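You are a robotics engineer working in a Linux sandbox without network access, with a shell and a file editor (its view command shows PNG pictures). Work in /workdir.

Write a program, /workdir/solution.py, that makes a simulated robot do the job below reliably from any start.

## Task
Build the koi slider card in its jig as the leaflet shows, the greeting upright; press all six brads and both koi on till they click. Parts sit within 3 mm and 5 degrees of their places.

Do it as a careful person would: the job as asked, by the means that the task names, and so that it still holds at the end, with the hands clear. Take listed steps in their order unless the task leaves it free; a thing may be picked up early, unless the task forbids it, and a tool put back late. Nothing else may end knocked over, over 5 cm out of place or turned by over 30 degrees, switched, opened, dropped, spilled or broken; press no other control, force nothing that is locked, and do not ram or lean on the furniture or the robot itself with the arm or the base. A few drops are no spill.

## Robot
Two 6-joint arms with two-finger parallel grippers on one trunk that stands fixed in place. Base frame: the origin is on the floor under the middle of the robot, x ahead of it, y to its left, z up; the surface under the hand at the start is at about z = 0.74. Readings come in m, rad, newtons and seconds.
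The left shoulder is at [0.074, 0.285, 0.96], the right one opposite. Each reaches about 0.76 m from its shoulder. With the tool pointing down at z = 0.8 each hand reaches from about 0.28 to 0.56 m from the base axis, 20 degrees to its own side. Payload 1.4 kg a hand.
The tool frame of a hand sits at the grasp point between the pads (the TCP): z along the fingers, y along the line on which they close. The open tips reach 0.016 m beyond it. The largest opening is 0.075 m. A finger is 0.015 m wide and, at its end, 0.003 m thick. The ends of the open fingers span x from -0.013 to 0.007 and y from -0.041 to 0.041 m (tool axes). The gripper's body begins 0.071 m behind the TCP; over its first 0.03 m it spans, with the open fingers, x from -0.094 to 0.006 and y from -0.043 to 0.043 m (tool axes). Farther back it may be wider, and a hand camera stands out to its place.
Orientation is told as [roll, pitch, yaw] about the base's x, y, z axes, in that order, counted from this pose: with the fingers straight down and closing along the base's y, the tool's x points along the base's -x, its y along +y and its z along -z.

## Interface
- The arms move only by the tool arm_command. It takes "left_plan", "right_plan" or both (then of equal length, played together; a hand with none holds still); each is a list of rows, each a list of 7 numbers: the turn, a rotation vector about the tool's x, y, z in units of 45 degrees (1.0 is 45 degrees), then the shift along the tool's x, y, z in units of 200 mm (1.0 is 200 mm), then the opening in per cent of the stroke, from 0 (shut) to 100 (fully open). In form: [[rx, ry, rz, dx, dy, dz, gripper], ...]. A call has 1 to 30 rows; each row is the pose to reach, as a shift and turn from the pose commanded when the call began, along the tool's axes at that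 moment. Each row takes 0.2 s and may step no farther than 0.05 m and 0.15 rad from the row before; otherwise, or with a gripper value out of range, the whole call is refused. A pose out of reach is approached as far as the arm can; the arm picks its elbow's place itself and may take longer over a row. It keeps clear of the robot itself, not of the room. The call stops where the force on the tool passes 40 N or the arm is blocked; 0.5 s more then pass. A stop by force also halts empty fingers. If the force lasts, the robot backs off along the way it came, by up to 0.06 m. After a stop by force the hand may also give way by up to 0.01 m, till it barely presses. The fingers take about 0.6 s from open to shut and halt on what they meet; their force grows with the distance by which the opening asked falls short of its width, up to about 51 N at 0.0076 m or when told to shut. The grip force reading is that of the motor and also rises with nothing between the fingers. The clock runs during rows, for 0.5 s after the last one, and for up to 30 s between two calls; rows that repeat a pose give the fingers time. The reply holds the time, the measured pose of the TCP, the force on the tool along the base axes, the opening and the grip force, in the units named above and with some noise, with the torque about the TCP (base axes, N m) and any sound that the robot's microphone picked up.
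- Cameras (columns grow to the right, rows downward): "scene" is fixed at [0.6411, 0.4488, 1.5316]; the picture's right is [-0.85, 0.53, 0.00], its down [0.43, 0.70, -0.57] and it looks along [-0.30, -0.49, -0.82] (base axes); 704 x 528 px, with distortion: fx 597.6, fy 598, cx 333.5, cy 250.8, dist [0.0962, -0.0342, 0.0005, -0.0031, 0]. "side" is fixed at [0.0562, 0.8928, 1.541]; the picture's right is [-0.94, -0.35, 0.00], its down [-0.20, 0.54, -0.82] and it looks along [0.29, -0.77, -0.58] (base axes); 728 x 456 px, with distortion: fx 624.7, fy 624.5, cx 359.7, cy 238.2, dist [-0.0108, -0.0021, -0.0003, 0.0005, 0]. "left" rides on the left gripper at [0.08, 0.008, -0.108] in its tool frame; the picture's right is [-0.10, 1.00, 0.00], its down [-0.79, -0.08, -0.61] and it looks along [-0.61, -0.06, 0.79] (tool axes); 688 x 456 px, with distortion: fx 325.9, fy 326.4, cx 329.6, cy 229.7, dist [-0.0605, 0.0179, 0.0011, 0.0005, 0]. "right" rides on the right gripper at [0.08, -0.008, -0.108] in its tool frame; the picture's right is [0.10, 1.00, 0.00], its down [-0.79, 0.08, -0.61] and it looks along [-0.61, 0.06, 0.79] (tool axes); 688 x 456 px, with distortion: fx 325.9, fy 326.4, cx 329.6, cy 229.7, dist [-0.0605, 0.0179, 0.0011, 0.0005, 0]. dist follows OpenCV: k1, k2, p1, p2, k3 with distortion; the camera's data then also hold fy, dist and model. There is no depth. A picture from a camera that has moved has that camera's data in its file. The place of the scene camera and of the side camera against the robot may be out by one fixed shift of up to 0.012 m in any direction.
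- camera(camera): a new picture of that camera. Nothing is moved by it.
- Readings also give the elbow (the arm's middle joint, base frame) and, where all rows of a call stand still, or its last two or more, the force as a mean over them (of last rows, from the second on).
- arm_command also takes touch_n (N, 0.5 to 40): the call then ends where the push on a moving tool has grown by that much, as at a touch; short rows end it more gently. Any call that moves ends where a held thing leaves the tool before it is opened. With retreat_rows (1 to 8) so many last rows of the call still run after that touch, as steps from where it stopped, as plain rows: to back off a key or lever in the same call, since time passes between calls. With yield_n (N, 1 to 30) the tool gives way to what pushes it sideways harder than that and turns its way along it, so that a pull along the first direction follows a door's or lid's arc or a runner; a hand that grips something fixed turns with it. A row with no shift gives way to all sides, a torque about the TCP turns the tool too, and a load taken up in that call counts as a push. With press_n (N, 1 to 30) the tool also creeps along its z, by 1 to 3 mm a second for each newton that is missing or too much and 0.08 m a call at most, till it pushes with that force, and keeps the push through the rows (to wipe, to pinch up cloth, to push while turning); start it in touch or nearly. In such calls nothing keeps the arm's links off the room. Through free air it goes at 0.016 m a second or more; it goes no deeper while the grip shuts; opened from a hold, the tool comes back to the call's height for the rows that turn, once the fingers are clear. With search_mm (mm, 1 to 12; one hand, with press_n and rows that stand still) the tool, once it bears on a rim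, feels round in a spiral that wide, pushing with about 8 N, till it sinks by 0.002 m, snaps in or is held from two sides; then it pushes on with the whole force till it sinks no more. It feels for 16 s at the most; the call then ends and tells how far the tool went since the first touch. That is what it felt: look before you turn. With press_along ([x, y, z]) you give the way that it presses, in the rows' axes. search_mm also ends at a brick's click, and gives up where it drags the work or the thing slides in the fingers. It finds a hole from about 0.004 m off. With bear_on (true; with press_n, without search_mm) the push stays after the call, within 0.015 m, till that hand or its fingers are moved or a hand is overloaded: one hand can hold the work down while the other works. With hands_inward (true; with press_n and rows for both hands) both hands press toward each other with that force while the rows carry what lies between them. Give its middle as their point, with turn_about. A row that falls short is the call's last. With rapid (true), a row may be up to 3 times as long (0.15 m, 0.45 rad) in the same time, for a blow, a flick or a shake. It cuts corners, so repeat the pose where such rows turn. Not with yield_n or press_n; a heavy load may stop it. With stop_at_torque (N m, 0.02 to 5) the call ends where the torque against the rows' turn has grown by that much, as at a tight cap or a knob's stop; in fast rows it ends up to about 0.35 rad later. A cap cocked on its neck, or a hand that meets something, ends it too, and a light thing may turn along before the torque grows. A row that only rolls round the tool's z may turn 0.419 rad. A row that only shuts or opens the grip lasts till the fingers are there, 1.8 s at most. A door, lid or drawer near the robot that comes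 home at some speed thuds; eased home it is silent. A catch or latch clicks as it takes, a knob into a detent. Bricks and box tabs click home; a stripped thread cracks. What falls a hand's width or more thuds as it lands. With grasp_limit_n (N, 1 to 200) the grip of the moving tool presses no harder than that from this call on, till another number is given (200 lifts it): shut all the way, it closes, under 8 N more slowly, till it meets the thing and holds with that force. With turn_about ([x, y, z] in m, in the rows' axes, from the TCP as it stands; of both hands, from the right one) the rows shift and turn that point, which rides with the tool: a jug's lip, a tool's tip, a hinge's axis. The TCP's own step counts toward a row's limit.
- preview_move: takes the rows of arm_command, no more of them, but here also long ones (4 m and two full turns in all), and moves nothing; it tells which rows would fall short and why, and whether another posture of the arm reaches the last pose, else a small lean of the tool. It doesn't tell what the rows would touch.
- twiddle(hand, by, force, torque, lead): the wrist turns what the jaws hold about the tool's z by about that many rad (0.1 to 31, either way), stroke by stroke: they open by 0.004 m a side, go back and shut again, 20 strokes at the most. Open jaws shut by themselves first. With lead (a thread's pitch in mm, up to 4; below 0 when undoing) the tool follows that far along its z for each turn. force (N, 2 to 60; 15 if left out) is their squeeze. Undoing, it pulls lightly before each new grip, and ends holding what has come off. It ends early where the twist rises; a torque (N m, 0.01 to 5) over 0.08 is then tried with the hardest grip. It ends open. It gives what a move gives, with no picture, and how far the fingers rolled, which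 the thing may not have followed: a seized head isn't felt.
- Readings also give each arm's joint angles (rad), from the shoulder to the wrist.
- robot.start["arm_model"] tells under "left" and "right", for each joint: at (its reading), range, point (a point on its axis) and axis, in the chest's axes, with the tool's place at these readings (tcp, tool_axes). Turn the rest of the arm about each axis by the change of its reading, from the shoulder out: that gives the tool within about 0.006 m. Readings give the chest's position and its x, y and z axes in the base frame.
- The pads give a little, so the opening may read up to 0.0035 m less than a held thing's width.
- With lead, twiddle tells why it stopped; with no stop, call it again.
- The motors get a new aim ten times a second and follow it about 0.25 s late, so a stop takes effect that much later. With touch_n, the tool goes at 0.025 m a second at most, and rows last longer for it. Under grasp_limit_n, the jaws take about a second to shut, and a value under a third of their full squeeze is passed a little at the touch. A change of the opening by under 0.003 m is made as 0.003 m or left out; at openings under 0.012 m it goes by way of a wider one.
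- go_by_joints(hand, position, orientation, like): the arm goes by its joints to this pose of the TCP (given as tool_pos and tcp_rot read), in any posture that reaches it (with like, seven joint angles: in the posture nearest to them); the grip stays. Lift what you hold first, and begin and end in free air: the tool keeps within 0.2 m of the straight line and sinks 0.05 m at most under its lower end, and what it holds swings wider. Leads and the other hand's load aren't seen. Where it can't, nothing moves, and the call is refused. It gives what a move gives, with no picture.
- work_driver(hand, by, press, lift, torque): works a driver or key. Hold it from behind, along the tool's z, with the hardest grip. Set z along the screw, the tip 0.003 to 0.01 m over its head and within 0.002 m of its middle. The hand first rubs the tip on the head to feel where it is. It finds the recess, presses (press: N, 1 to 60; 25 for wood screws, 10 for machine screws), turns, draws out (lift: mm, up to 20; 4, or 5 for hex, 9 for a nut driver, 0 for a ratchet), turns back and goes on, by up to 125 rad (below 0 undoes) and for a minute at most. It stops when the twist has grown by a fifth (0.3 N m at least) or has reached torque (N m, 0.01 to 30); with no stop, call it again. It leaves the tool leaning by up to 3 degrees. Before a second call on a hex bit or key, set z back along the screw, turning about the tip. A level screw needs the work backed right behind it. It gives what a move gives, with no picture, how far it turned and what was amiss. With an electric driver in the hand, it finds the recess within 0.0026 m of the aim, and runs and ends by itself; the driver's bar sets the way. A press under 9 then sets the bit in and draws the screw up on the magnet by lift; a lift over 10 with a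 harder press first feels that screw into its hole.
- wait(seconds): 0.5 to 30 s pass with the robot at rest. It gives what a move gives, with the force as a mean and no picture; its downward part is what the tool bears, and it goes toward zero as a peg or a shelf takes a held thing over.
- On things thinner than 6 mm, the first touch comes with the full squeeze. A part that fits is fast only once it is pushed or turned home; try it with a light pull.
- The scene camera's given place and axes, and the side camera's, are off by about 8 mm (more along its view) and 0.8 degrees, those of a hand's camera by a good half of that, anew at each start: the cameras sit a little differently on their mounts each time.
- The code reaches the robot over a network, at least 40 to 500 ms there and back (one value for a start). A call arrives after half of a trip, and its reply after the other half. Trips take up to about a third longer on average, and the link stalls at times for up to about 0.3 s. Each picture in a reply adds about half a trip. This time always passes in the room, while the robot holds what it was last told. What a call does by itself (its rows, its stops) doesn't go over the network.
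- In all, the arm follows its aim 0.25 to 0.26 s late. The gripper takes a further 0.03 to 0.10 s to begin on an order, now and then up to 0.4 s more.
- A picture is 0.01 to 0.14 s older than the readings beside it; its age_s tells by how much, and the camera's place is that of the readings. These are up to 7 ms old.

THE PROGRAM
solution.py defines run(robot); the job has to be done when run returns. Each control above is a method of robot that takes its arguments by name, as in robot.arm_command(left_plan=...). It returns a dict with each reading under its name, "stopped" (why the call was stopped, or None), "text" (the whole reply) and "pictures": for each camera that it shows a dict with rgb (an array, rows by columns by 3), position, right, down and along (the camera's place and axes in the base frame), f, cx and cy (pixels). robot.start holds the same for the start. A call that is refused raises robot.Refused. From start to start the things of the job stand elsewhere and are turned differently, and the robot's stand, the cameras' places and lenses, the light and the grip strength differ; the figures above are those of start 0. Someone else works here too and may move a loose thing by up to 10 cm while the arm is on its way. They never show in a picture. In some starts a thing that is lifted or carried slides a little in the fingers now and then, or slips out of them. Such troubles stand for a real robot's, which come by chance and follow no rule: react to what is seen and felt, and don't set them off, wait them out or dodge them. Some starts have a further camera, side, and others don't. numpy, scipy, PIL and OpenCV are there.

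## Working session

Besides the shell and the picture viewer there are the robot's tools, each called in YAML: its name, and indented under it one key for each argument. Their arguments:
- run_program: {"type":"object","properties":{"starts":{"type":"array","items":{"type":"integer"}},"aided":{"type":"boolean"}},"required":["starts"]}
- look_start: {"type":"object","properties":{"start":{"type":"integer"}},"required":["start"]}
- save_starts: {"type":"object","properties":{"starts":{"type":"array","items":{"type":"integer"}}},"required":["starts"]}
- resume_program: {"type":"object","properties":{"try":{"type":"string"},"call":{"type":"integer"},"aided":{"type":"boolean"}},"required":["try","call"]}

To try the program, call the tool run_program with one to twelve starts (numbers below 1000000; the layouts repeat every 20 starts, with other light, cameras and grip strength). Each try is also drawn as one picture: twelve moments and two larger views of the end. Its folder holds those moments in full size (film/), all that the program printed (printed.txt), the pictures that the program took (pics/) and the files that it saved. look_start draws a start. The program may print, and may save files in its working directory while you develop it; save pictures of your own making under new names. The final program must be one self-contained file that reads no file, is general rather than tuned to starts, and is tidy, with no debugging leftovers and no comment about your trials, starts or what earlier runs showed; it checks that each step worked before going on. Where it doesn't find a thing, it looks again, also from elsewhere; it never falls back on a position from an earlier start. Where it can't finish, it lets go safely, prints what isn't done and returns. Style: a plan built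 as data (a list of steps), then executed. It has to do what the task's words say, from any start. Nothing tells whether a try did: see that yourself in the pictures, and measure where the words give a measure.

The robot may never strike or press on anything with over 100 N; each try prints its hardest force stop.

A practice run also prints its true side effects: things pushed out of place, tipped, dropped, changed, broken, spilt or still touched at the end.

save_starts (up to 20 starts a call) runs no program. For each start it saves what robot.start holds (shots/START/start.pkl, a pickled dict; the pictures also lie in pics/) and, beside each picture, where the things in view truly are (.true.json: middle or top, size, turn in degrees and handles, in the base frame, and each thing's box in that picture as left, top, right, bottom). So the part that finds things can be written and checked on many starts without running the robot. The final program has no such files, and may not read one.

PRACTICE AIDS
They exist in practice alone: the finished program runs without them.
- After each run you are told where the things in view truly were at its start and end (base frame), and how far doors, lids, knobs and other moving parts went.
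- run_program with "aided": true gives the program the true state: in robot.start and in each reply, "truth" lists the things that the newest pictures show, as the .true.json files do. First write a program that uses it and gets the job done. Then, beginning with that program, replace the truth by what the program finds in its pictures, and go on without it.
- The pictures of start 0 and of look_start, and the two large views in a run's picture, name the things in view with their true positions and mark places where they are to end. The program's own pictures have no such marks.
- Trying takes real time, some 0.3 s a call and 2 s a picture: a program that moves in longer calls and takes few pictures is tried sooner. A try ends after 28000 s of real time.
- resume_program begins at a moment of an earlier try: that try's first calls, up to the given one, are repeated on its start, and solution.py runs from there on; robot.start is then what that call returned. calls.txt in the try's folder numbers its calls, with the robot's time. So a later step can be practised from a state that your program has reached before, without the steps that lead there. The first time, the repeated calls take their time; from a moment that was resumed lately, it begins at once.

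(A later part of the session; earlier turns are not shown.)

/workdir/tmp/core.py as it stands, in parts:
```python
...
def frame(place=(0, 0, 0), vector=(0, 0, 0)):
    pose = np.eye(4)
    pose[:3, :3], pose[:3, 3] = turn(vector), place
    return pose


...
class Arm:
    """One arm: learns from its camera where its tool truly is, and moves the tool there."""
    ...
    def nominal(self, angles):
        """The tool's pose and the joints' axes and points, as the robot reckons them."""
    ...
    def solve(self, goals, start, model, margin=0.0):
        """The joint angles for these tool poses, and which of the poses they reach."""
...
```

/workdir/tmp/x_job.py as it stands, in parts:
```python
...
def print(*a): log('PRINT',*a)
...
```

```bash
cd /workdir; cat src/a_geo.py; cat tmp/rp.py; cat src/resume.py; cat tmp/tr.sh tmp/brief.sh tmp/lg.sh
```

```text
"""Builds the koi slider card in its jig.

Lengths are in mm. The board's frame has its origin on the board under the middle of the card,
x away from the robot, y to its left and z up. Poses are 4 x 4 matrices.
"""
import itertools
from dataclasses import dataclass, field

import cv2
import numpy as np
from scipy.spatial.transform import Rotation


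# ---------------------------------------------------------------- frames

def turn(vector):
    vector = np.asarray(vector, float)
    return Rotation.from_rotvec(vector.reshape(-1, 3)).as_matrix().reshape(vector.shape + (3,))


def frame(place=(0, 0, 0), vector=(0, 0, 0)):
    pose = np.eye(4)
    pose[:3, :3], pose[:3, 3] = turn(vector), place
    return pose


def put(pose, points):
    return np.asarray(points, float) @ pose[:3, :3].T + pose[:3, 3]


def gap(a, b):
    """The shift and turn, along the outer axes, that take the poses a to the poses b."""
    between = b[..., :3, :3] @ np.swapaxes(a[..., :3, :3], -1, -2)
    vector = Rotation.from_matrix(between.reshape(-1, 3, 3)).as_rotvec()
    return np.concatenate([b[..., :3, 3] - a[..., :3, 3], vector.reshape(between.shape[:-1])], -1)


def moved(pose, step):
    """The pose shifted by step[:3] and, if given, turned about its own origin by step[3:]."""
    new = pose.copy()
    new[:3, 3] += step[:3]
    if len(step) == 6:
        new[:3, :3] = turn(step[3:]) @ pose[:3, :3]
    return new


def raised(pose, height):
    return moved(pose, (0, 0, height))


def tilt(pose):
    return np.arccos(np.clip(pose[2, 2], -1, 1))


def spread(*sigmas):
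    return np.diag(np.square(np.hstack(sigmas)))


inv, norm = np.linalg.inv, np.linalg.norm

"""rp(dir, step, stop): replay from the saved state of a step with the run's own or the present solution."""
import glob,pickle,cv2,sys,types,io,os
from replay import Replay,End
def rp(d,step,stop=None,patch=None,src=None):
    d='/workdir/runs/'+d
    m=types.ModuleType('sol'); sys.modules['sol']=m; exec(compile(open(src or '/workdir/solution.py').read(),'solution.py','exec'),m.__dict__)
    if patch: patch(m)
    R=Replay(d,stop); m.REC=m.Recorder(R)
    try:
        if step<0: m.S=m.Job(m.REC); m.S.find_board(); m.S.survey(); step=0
        else:
            n,b=pickle.load(open(d+'/states.pkl','rb'))[step]
            R.files=R.files[sum(len(r.get('pictures',{})) for _,_,r in R.calls[:n]):]; R.i=m.REC.n=n
            m.S,m.OFF=m._U(io.BytesIO(b)).load()
        for st in m.PLAN[step:]:
            if not m.S.do(st): break
    except End: pass
    return m
def show(m,name='m1.png',view=None,wanted=None,zoom=None,scale=2):
    from ov import overlay
    return overlay(None,view,m.S.things,wanted or m.S.things,scale,zoom)
import sys,pickle,zlib,base64,os
d,k=sys.argv[1],int(sys.argv[2]); last=int(sys.argv[3]) if len(sys.argv)>3 else 99; first=int(sys.argv[4]) if len(sys.argv)>4 else k
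n,b=pickle.load(open(f'/workdir/runs/{d}/states.pkl','rb'))[k]
total=len([l for l in open(f'/workdir/runs/{d}/calls.txt') if l.split() and l.split()[0].rstrip(':.').isdigit()]); own=len(pickle.load(open(f'/workdir/runs/{d}/rec.pkl','rb'))[1]) if os.path.exists(f'/workdir/runs/{d}/rec.pkl') else total
open('/workdir/tmp/x_blob.py','w').write(f"FIRST,LAST={first},{last}\nBLOB={base64.b64encode(zlib.compress(b))!r}\n")
os.system('cd /workdir/src; python3 build.py ../tmp/dev.py ../tmp/x_job.py ../tmp/x_blob.py '+' '.join(sys.argv[5:])); print('resume at call',n+total-own,total,own)
#!/bin/bash
# tr.sh RUN : troubles of all starts of a run
for d in /workdir/runs/$1_start*; do echo "-- $(basename $d) $(grep -c 'not done' $d/log.txt) left; $(tail -1 $d/log.txt)"; grep -E "PRINT|Traceback|Error|no move" $d/log.txt | grep -v "not done" | sed 's/PRINT //; s/the commanded pose.*//; s/(stopped in row//; s/ was stopped//' | uniq -f1 | cut -c1-${2:-130} | head -${3:-14}; done
#!/bin/bash
# brief.sh DIR : steps, moves, troubles
grep -E "#####|===|PRINT|Traceback|Error|>> .*(stop|reach|thud|left the)|cpu" /workdir/runs/$1/log.txt | cut -c1-${2:-200}
#!/bin/bash
# lg.sh DIR from to [all]
awk -v a=$2 -v b=$3 '$1>=a && $1<=b' /workdir/runs/$1/log.txt | { [ -n "$4" ] && cat || grep -v "stops so far: [0-9]*\(, the hardest at [0-9]* N\)\?$\| cam \|update missing\|grip 75\|PRINT"; } | sed 's/  */ /g; s/the commanded pose.*//; s/ moved / mv /; s/TRUE-est/T/' | cut -c1-150
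```

```bash
cd /workdir/tmp; cat > jl.py <<'E'
import sys,pickle,numpy as np
from core import *
np.set_printoptions(precision=1,suppress=True,linewidth=170)
class R: pass
def load(d):
    st,C=pickle.load(open(f'/workdir/runs/{d}/rec.pkl','rb'))
    r=R(); r.start=st; out={}
    for side in('left','right'):
        a=Arm(r,side); cmd=a.reading; rows=[]; q0=a.angles; qc=q0
        for n,(name,kw,rep) in enumerate(C):
            if name!='arm_command' or side+'_plan' not in kw: continue
            row=np.array(kw[side+'_plan'][-1]); cmd=cmd@frame(row[3:6]*200,row[:3]*np.pi/4); a.reply=rep
            if rep['stopped'] or 'out of reach' in rep['text']: cmd=a.reading
            q=a.angles; qc1=a.solve(cmd[None],q,a.nominal,-1)[0][0]
            tool,axes,points=a.nominal(q[None])
            middles=(points+np.concatenate([points[:,1:],tool[:,None,:3,3]],1))/2
            levers=np.cross(middles[:,None]-points[:,:,None],(0,0,-1))
            loads=np.einsum('njkc,njc,jk->nj',levers,axes,np.triu(np.ones((6,6)))*a.LINK_WEIGHTS)[0]
            rows.append((n+1,q,qc1-q,q-q0,qc1-qc,loads,len(kw[side+'_plan']),rep[side+'_force'],tool[0,2,3])); q0=q; qc=qc1
        out[side]=[np.array(x) for x in zip(*rows)]
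    return out
if __name__=='__main__':
  for d in sys.argv[1:]:
    for side,(n,q,lag,dq,dc,L,k,F,z) in load(d).items():
        print(d,side,len(n))
        for j in range(6):
            m=(abs(dq[:,j])>0.003)&(k<=5)&(dq[:,j]*dc[:,j]>0)&(abs(dq[:,j])>0.6*abs(dc[:,j]))
            if m.sum()<10: continue
            s=np.sign(dq[m,j]); A=np.c_[np.ones(m.sum()),L[m,j],s,s*abs(L[m,j])]
            w=np.ones(m.sum())
            for _ in range(10):
                x=np.linalg.lstsq(A*w[:,None],lag[m,j]*w*1000,rcond=None)[0]; r=lag[m,j]*1000-A@x; w=1/np.sqrt(1+(r/2)**2)
            print('  j',j,'n',m.sum(),'coef',x,'load %.1f..%.1f'%(L[m,j].min(),L[m,j].max()),'res med %.2f 90%% %.2f'%(np.median(abs(r)),np.percentile(abs(r),90)),'+ %.1f - %.1f'%(np.median(lag[m,j][s>0])*1000,np.median(lag[m,j][s<0])*1000))
E
OMP_NUM_THREADS=1 python3 jl.py 029_start11 029_start0 029_start4
```

```text
029_start11 left 246
  j 0 n 30 coef [-7.5  0.   0.   0. ] load 0.0..0.0 res med 3.86 90% 10.81 + -6.8 - -7.5
  j 1 n 97 coef [-10.8   0.7  17.4  -0.9] load 8.4..13.9 res med 4.23 90% 44.25 + 3.7 - -9.5
  j 2 n 108 coef [48.3 -8.1  2.4 -1. ] load 3.5..6.2 res med 9.04 90% 35.06 + 0.5 - 8.1
  j 3 n 128 coef [-18.7  20.9 -12.1  15. ] load -0.8..1.2 res med 10.00 90% 43.24 + -9.7 - -4.1
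  j 4 n 51 coef [-31.7 -35.9   3.9   0.2] load -0.5..0.6 res med 14.17 90% 44.19 + -30.9 - -22.4
  j 5 n 41 coef [ -0.4 975.5   2.9 143.3] load -0.0..0.0 res med 5.61 90% 19.55 + 2.7 - -1.2
029_start11 right 563
  j 0 n 60 coef [-12.6   0.    2.9   0. ] load 0.0..0.0 res med 4.74 90% 13.09 + -9.1 - -14.3
  j 1 n 228 coef [ 3.7 -0.6  2.5  0.1] load 6.5..14.1 res med 3.63 90% 30.45 + 0.9 - -6.4
  j 2 n 248 coef [-36.6   7.7  28.3  -5.4] load 3.9..6.1 res med 5.83 90% 21.42 + 3.0 - 1.2
  j 3 n 329 coef [-0.2 -0.5  1.5  2.3] load -0.4..1.0 res med 4.62 90% 18.28 + 1.5 - -3.3
  j 4 n 95 coef [-23.2  35.6  22.5 -46.9] load -0.2..0.6 res med 16.06 90% 49.71 + -5.3 - -44.5
  j 5 n 100 coef [-2.2 42.4  0.1  8.2] load -0.0..0.0 res med 2.38 90% 9.59 + -2.1 - -1.8
029_start0 left 220
  j 0 n 13 coef [0.2 0.  0.7 0. ] load 0.0..0.0 res med 0.66 90% 3.49 + 0.9 - -0.6
  j 1 n 75 coef [-5.7  0.4  5.4 -0.1] load 6.1..13.6 res med 1.62 90% 5.30 + 3.8 - -6.4
  j 2 n 90 coef [ 7.1 -2.2 -0.1  0.3] load 3.7..6.0 res med 3.59 90% 9.26 + -2.8 - -5.4
  j 3 n 114 coef [ 1.4  1.1  3.7 -5.8] load -0.6..0.9 res med 3.08 90% 8.56 + 2.5 - 1.0
  j 4 n 15 coef [ 0.5  2.8 -0.9  6.6] load -0.1..0.1 res med 1.14 90% 3.53 + 0.0 - 0.9
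  j 5 n 26 coef [  0.1 -32.4  -1.3 102.8] load -0.0..0.0 res med 1.59 90% 3.66 + -0.7 - 0.7
029_start0 right 475
  j 0 n 58 coef [ 4.1  0.  -3.9  0. ] load 0.0..0.0 res med 5.00 90% 16.86 + 1.1 - 6.3
  j 1 n 190 coef [ 4.5 -0.2  2.   0.2] load 4.7..13.2 res med 3.69 90% 56.02 + 6.9 - -2.1
  j 2 n 214 coef [ 21.1  -5.  -23.9   4.6] load 2.9..5.9 res med 8.76 90% 44.14 + -3.6 - -4.5
  j 3 n 279 coef [0.7 5.5 1.3 2.1] load -0.8..0.9 res med 6.37 90% 34.83 + 2.7 - -1.6
  j 4 n 88 coef [   0.6   15.5   18.8 -126.6] load -0.6..0.5 res med 25.35 90% 70.88 + -0.2 - 0.8
  j 5 n 81 coef [  -1.1   45.6    1.7 -497.7] load -0.0..0.0 res med 2.74 90% 26.05 + -1.8 - -0.4
029_start4 left 818
  j 0 n 70 coef [-3.4  0.   1.5  0. ] load 0.0..0.0 res med 4.62 90% 9.52 + -2.4 - -5.7
  j 1 n 317 coef [10.9 -1.2  3.1  0.2] load 7.3..13.7 res med 3.53 90% 11.33 + 4.1 - -6.6
  j 2 n 384 coef [-28.7   7.2  -6.2   1.2] load 3.4..6.0 res med 7.69 90% 23.14 + 8.1 - 9.0
  j 3 n 470 coef [-4.9 -7.1 -1.3  6.4] load -0.6..0.9 res med 6.36 90% 17.66 + -6.6 - -9.8
  j 4 n 147 coef [-0.3  2.9 -1.   3.2] load -0.6..0.6 res med 3.96 90% 35.72 + -1.8 - -1.1
  j 5 n 160 coef [  -0.8 -176.3   -0.9  194.4] load -0.0..0.0 res med 2.62 90% 9.99 + -0.9 - -1.0
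029_start4 right 546
  j 0 n 49 coef [-0.3  0.   1.9  0. ] load 0.0..0.0 res med 3.91 90% 8.12 + 0.6 - -2.2
  j 1 n 236 coef [ 4.7 -0.2  3.8  0.1] load 5.8..14.0 res med 4.56 90% 18.32 + 7.2 - -3.4
  j 2 n 265 coef [-0.9 -0.4  6.8 -1.6] load 3.2..6.2 res med 6.15 90% 23.40 + -3.4 - -1.8
  j 3 n 333 coef [-0.1 -4.1 -0.2  1. ] load -0.4..1.3 res med 6.78 90% 27.97 + -3.2 - -2.8
  j 4 n 100 coef [ -5.3 -38.   -4.   28.1] load -0.5..0.6 res med 8.17 90% 22.09 + -1.8 - -2.7
  j 5 n 99 coef [  0.2  47.4  -2.1 186.5] load -0.0..0.0 res med 2.57 90% 14.51 + -1.1 - -0.2
```

```bash
cd /workdir/tmp; cat > jl2.py <<'E'
from jl import *
d,side=sys.argv[1:3]; a,b,s=map(int,sys.argv[3:6])
n,q,lag,dq,dc,L,k,F,z=load(d)[side]
for i in range(len(n)):
    if a<=n[i]<=b and (s==1 or k[i]>s): print(n[i],k[i],'lag',np.round(lag[i]*1000).astype(int),'dq' if s==1 else '',np.round(dq[i]*1000).astype(int) if s==1 else '','z %.0f'%z[i])
E
OMP_NUM_THREADS=1 python3 jl2.py 029_start11 right 0 2000 9
```

```text
25 14 lag [  5   6 -11   8  11   7]   z 939
27 11 lag [-3 -9  6 -1 -3 -3]   z 920
31 16 lag [ 2 -1 -2 -1  3  4]   z 896
37 30 lag [ 3 -8  3 -5  3 -1]   z 876
42 11 lag [  3 -11  10  -6   4   6]   z 817
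44 11 lag [ 2  6 -6  1 -3  5]   z 820
46 16 lag [-3 -4 -3  2 -4  3]   z 802
60 11 lag [ -1  -7  16 -14   1  -1]   z 809
85 11 lag [ -2 -12   9  -7   4  -4]   z 804
100 11 lag [ -2 -24  33 -23   2   2]   z 805
123 30 lag [ -1 -10   6  -7  -2  -3]   z 811
139 11 lag [ -2 -13   7  -4  -1  -6]   z 804
173 10 lag [ 1 -3 10 -5 -1  4]   z 809
195 20 lag [ -4 -14  16  -8  -6  -2]   z 805
211 12 lag [  1 -10  22 -13   4  -1]   z 815
231 21 lag [  2 -16  11  -4   2  -4]   z 804
246 18 lag [-2 -4  2  2  0  1]   z 810
267 28 lag [-3 -6 16 -4 -5 -8]   z 813
281 11 lag [ -4 -18  15  -9  -8   1]   z 801
302 12 lag [  2 -15  32 -21   4   0]   z 813
317 11 lag [ -4 -13   7   3  -7  -7]   z 803
337 18 lag [-4 -3  1  4 -1 -4]   z 988
412 10 lag [  3  13 -10  -2  -4   4]   z 808
426 16 lag [-1  3 -8  5 -1  2]   z 808
447 14 lag [ -4  -5  16  -7  -4 -10]   z 815
461 11 lag [  2 -10   4  -5   0   4]   z 805
480 17 lag [-12   4  -6   3   2  -7]   z 988
529 14 lag [-1 -2  4 -6  3 -4]   z 808
544 14 lag [-5  1 -2  3 -4 -6]   z 811
565 12 lag [ 0  2  9 -5 -5 -2]   z 781
570 17 lag [-3  4 -9  6  1 -4]   z 987
683 13 lag [-2  2 -8  1  2 -1]   z 806
699 18 lag [-1 -8  7  0  1 -4]   z 807
721 30 lag [ -2   6 -33  24  -3   1]   z 801
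738 16 lag [-2 -6 12 -5  2  0]   z 812
764 16 lag [-13  52 -31   1 -55  -4]   z 822
783 17 lag [-20  23 -13  -8 -62  12]   z 831
785 17 lag [-16  25 -11  -6 -54 -10]   z 836
787 28 lag [-16  48 -25   0 -56  -2]   z 833
789 19 lag [-15  18  -3 -18 -62   8]   z 814
813 16 lag [-19 -43  32 -28 -47  -1]   z 799
828 10 lag [-12  49  57  40 -38   1]   z 780
834 19 lag [-65  43   2 -29 -57 -55]   z 1001
871 17 lag [-16  24  -3 -18 -63  -6]   z 809
885 12 lag [-16 -11   0 -12 -57  -1]   z 801
910 14 lag [ -9  10   6  -2 -16  -1]   z 780
925 12 lag [-15  14   7 -24 -55  -4]   z 810
940 12 lag [-15  -9  -6 -16 -51  -8]   z 804
962 10 lag [-13  -6  30 -27 -27  -7]   z 779
971 19 lag [-66  16  33 -37 -53 -56]   z 1002
```

```bash
cd /workdir/tmp; OMP_NUM_THREADS=1 python3 jl2.py 029_start11 right 745 766 1; ./lg.sh 029_start11 748 764 | cut -c1-220; python3 - <<'E'
import pickle
st,C=pickle.load(open('/workdir/runs/029_start11/rec.pkl','rb'))
for i in range(745,765):
    if C[i][2].get('stopped'): print(i+1,len(C[i][1]['right_plan']),C[i][2]['text'])
E
```

```text
745 3 lag [-3  4 -4  5 -6 -3] dq [ 3  9 -8  1  2  1] z 796
746 3 lag [-3  4  2 -1 -7 -1] dq [-1  2  0 -3 -2 -2] z 795
747 3 lag [-3  6  3 -3 -8 -2] dq [-1  0  6 -7  0  1] z 794
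748 3 lag [ -3   3   6  -4 -10  -1] dq [ 0  6  1 -5  0  0] z 790
749 3 lag [-3  7 -2  4 -4 -1] dq [ -1  -2  12 -15  -7   0] z 789
750 3 lag [-3  4  0  2 -4  0] dq [ 0  7 -1 -4  0 -1] z 786
751 3 lag [-4  7 -1  1 -5 -3] dq [ 0  0  2 -3  1  3] z 785
752 3 lag [-3  4  2 -1 -4  0] dq [ 0  5 -3 -1 -1 -3] z 784
753 1 lag [-4  2  2  0 -4 -2] dq [ 0  2  0 -1  0  2] z 783
754 9 lag [  0  62  24  32 106  -2] dq [ 0  2  9 -6 10  2] z 779
755 5 lag [ -1  83  52  29 159   2] dq [ 2  5 -6  7  1 -1] z 778
756 4 lag [  0  98  73  22 193  -1] dq [  1   9 -17  19   2   1] z 777
757 4 lag [  0 118  79  29 225   1] dq [  1   7 -14  14   3   1] z 776
758 4 lag [  2 140  77  41 260   4] dq [ 0  4 -2  5  2 -1] z 774
759 4 lag [  1 156  94  35 292   5] dq [  1   7 -11  13   3  -1] z 773
760 4 lag [0 0 0 0 0 0] dq [ -8  -7  -4  -7 -38  -1] z 782
761 2 lag [-1  0  0  2 -7  0] dq [ 1  0  0 -2  7  0] z 781
762 4 lag [ -6 -18   2  13 -21  -4] dq [  6  -2 -11  16  21   3] z 783
763 3 lag [-12 -25  -4  -4 -46  -2] dq [ 11 -23 -28  85  46   2] z 795
764 16 lag [-13  52 -31   1 -55  -4] dq [-899 -109  101  105   15 -411] z 822
766 4 lag [-14  62 -42   8 -61  -8] dq [ -4  16  -5  -6 -21   5] z 818
752 lower left -0.6 calls 9 miss [0.3 -0.5 0.6 -4 -0.6 -1.6] lag 2.2 Fz 0.8
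753 grip 0 width 12.5 force 58.9
754 press 10 F [-0.1, 0.4, 10.7] tool [-43.7 64.9 28 -0.4 24.6 -75.6] w 12.5
755 press 14 F [-1.1, -0.4, 13.8] tool [-44.6 65.4 26.8 -0.7 24.5 -75.5] w 12.5
756 press 17 F [-0.9, -1.9, 17.3] tool [-45.4 65.3 25.9 -1.4 24.3 -75.9] w 12.5
757 press 20 F [1.7, 0.1, 20.3] tool [-45.8 65.5 25.2 -1.8 24 -76] w 12.5
758 press 23 F [-2.3, -1.0, 24.0] tool [-46.8 64.7 23.4 -2.2 23.8 -76.1] w 12.5
759 press 26 F [0.1, -0.6, 27.5] tool [-47.7 64.1 22.1 -2.7 23.6 -76.2] w 12.5
760 >> stops so far: 2 | stopped in row 4 (right hand): the arm was blocked (hand on something outside); 
761 press 0 F [-2.6, -1.3, 3.5] tool [-43.6 67 30.4 -1.8 25.5 -76.1] w 12.5
760 4 time: 1254.6
left_tool_pos: [0.2506, 0.3148, 0.9992]
left_tcp_rot: [0.035, 0.061, -0.031]
left_force: [0.4, -0.2, 0.4]
left_moment: [0.0, 0.01, -0.02]
left_width: 0.0747
left_grasp_force: 0.0
left_joint angles: [-0.03, -0.086, 0.0, 1.845, 1.443, 1.609, -0.063]
left_elbow: [0.0571, 0.3, 1.2227]
right_tool_pos: [0.4911, 0.0168, 0.782]
right_tcp_rot: [0.009, 0.464, -1.262]
right_force: [-2.4, -2.8, 2.3]
right_moment: [0.01, -0.01, 0.03]
right_width: 0.0125
right_grasp_force: 59.0
right_joint angles: [0.421, 1.175, 0.0, 0.946, 0.953, 1.112, 1.702]
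right_elbow: [0.3012, -0.192, 1.0622]
right joints allow a turn about the tool's z of: [0.349, -0.698]
chest position: [-0.0001, 0.0001, 0.9599]
chest axes: [[1.0, 0.0, 0.0001], [0.0, 1.0, 0.0], [-0.0001, 0.0, 1.0]]
stops so far: 2
stopped in row 4 (right hand): the arm was blocked (hand on something outside); the commanded pose is now the measured one
```

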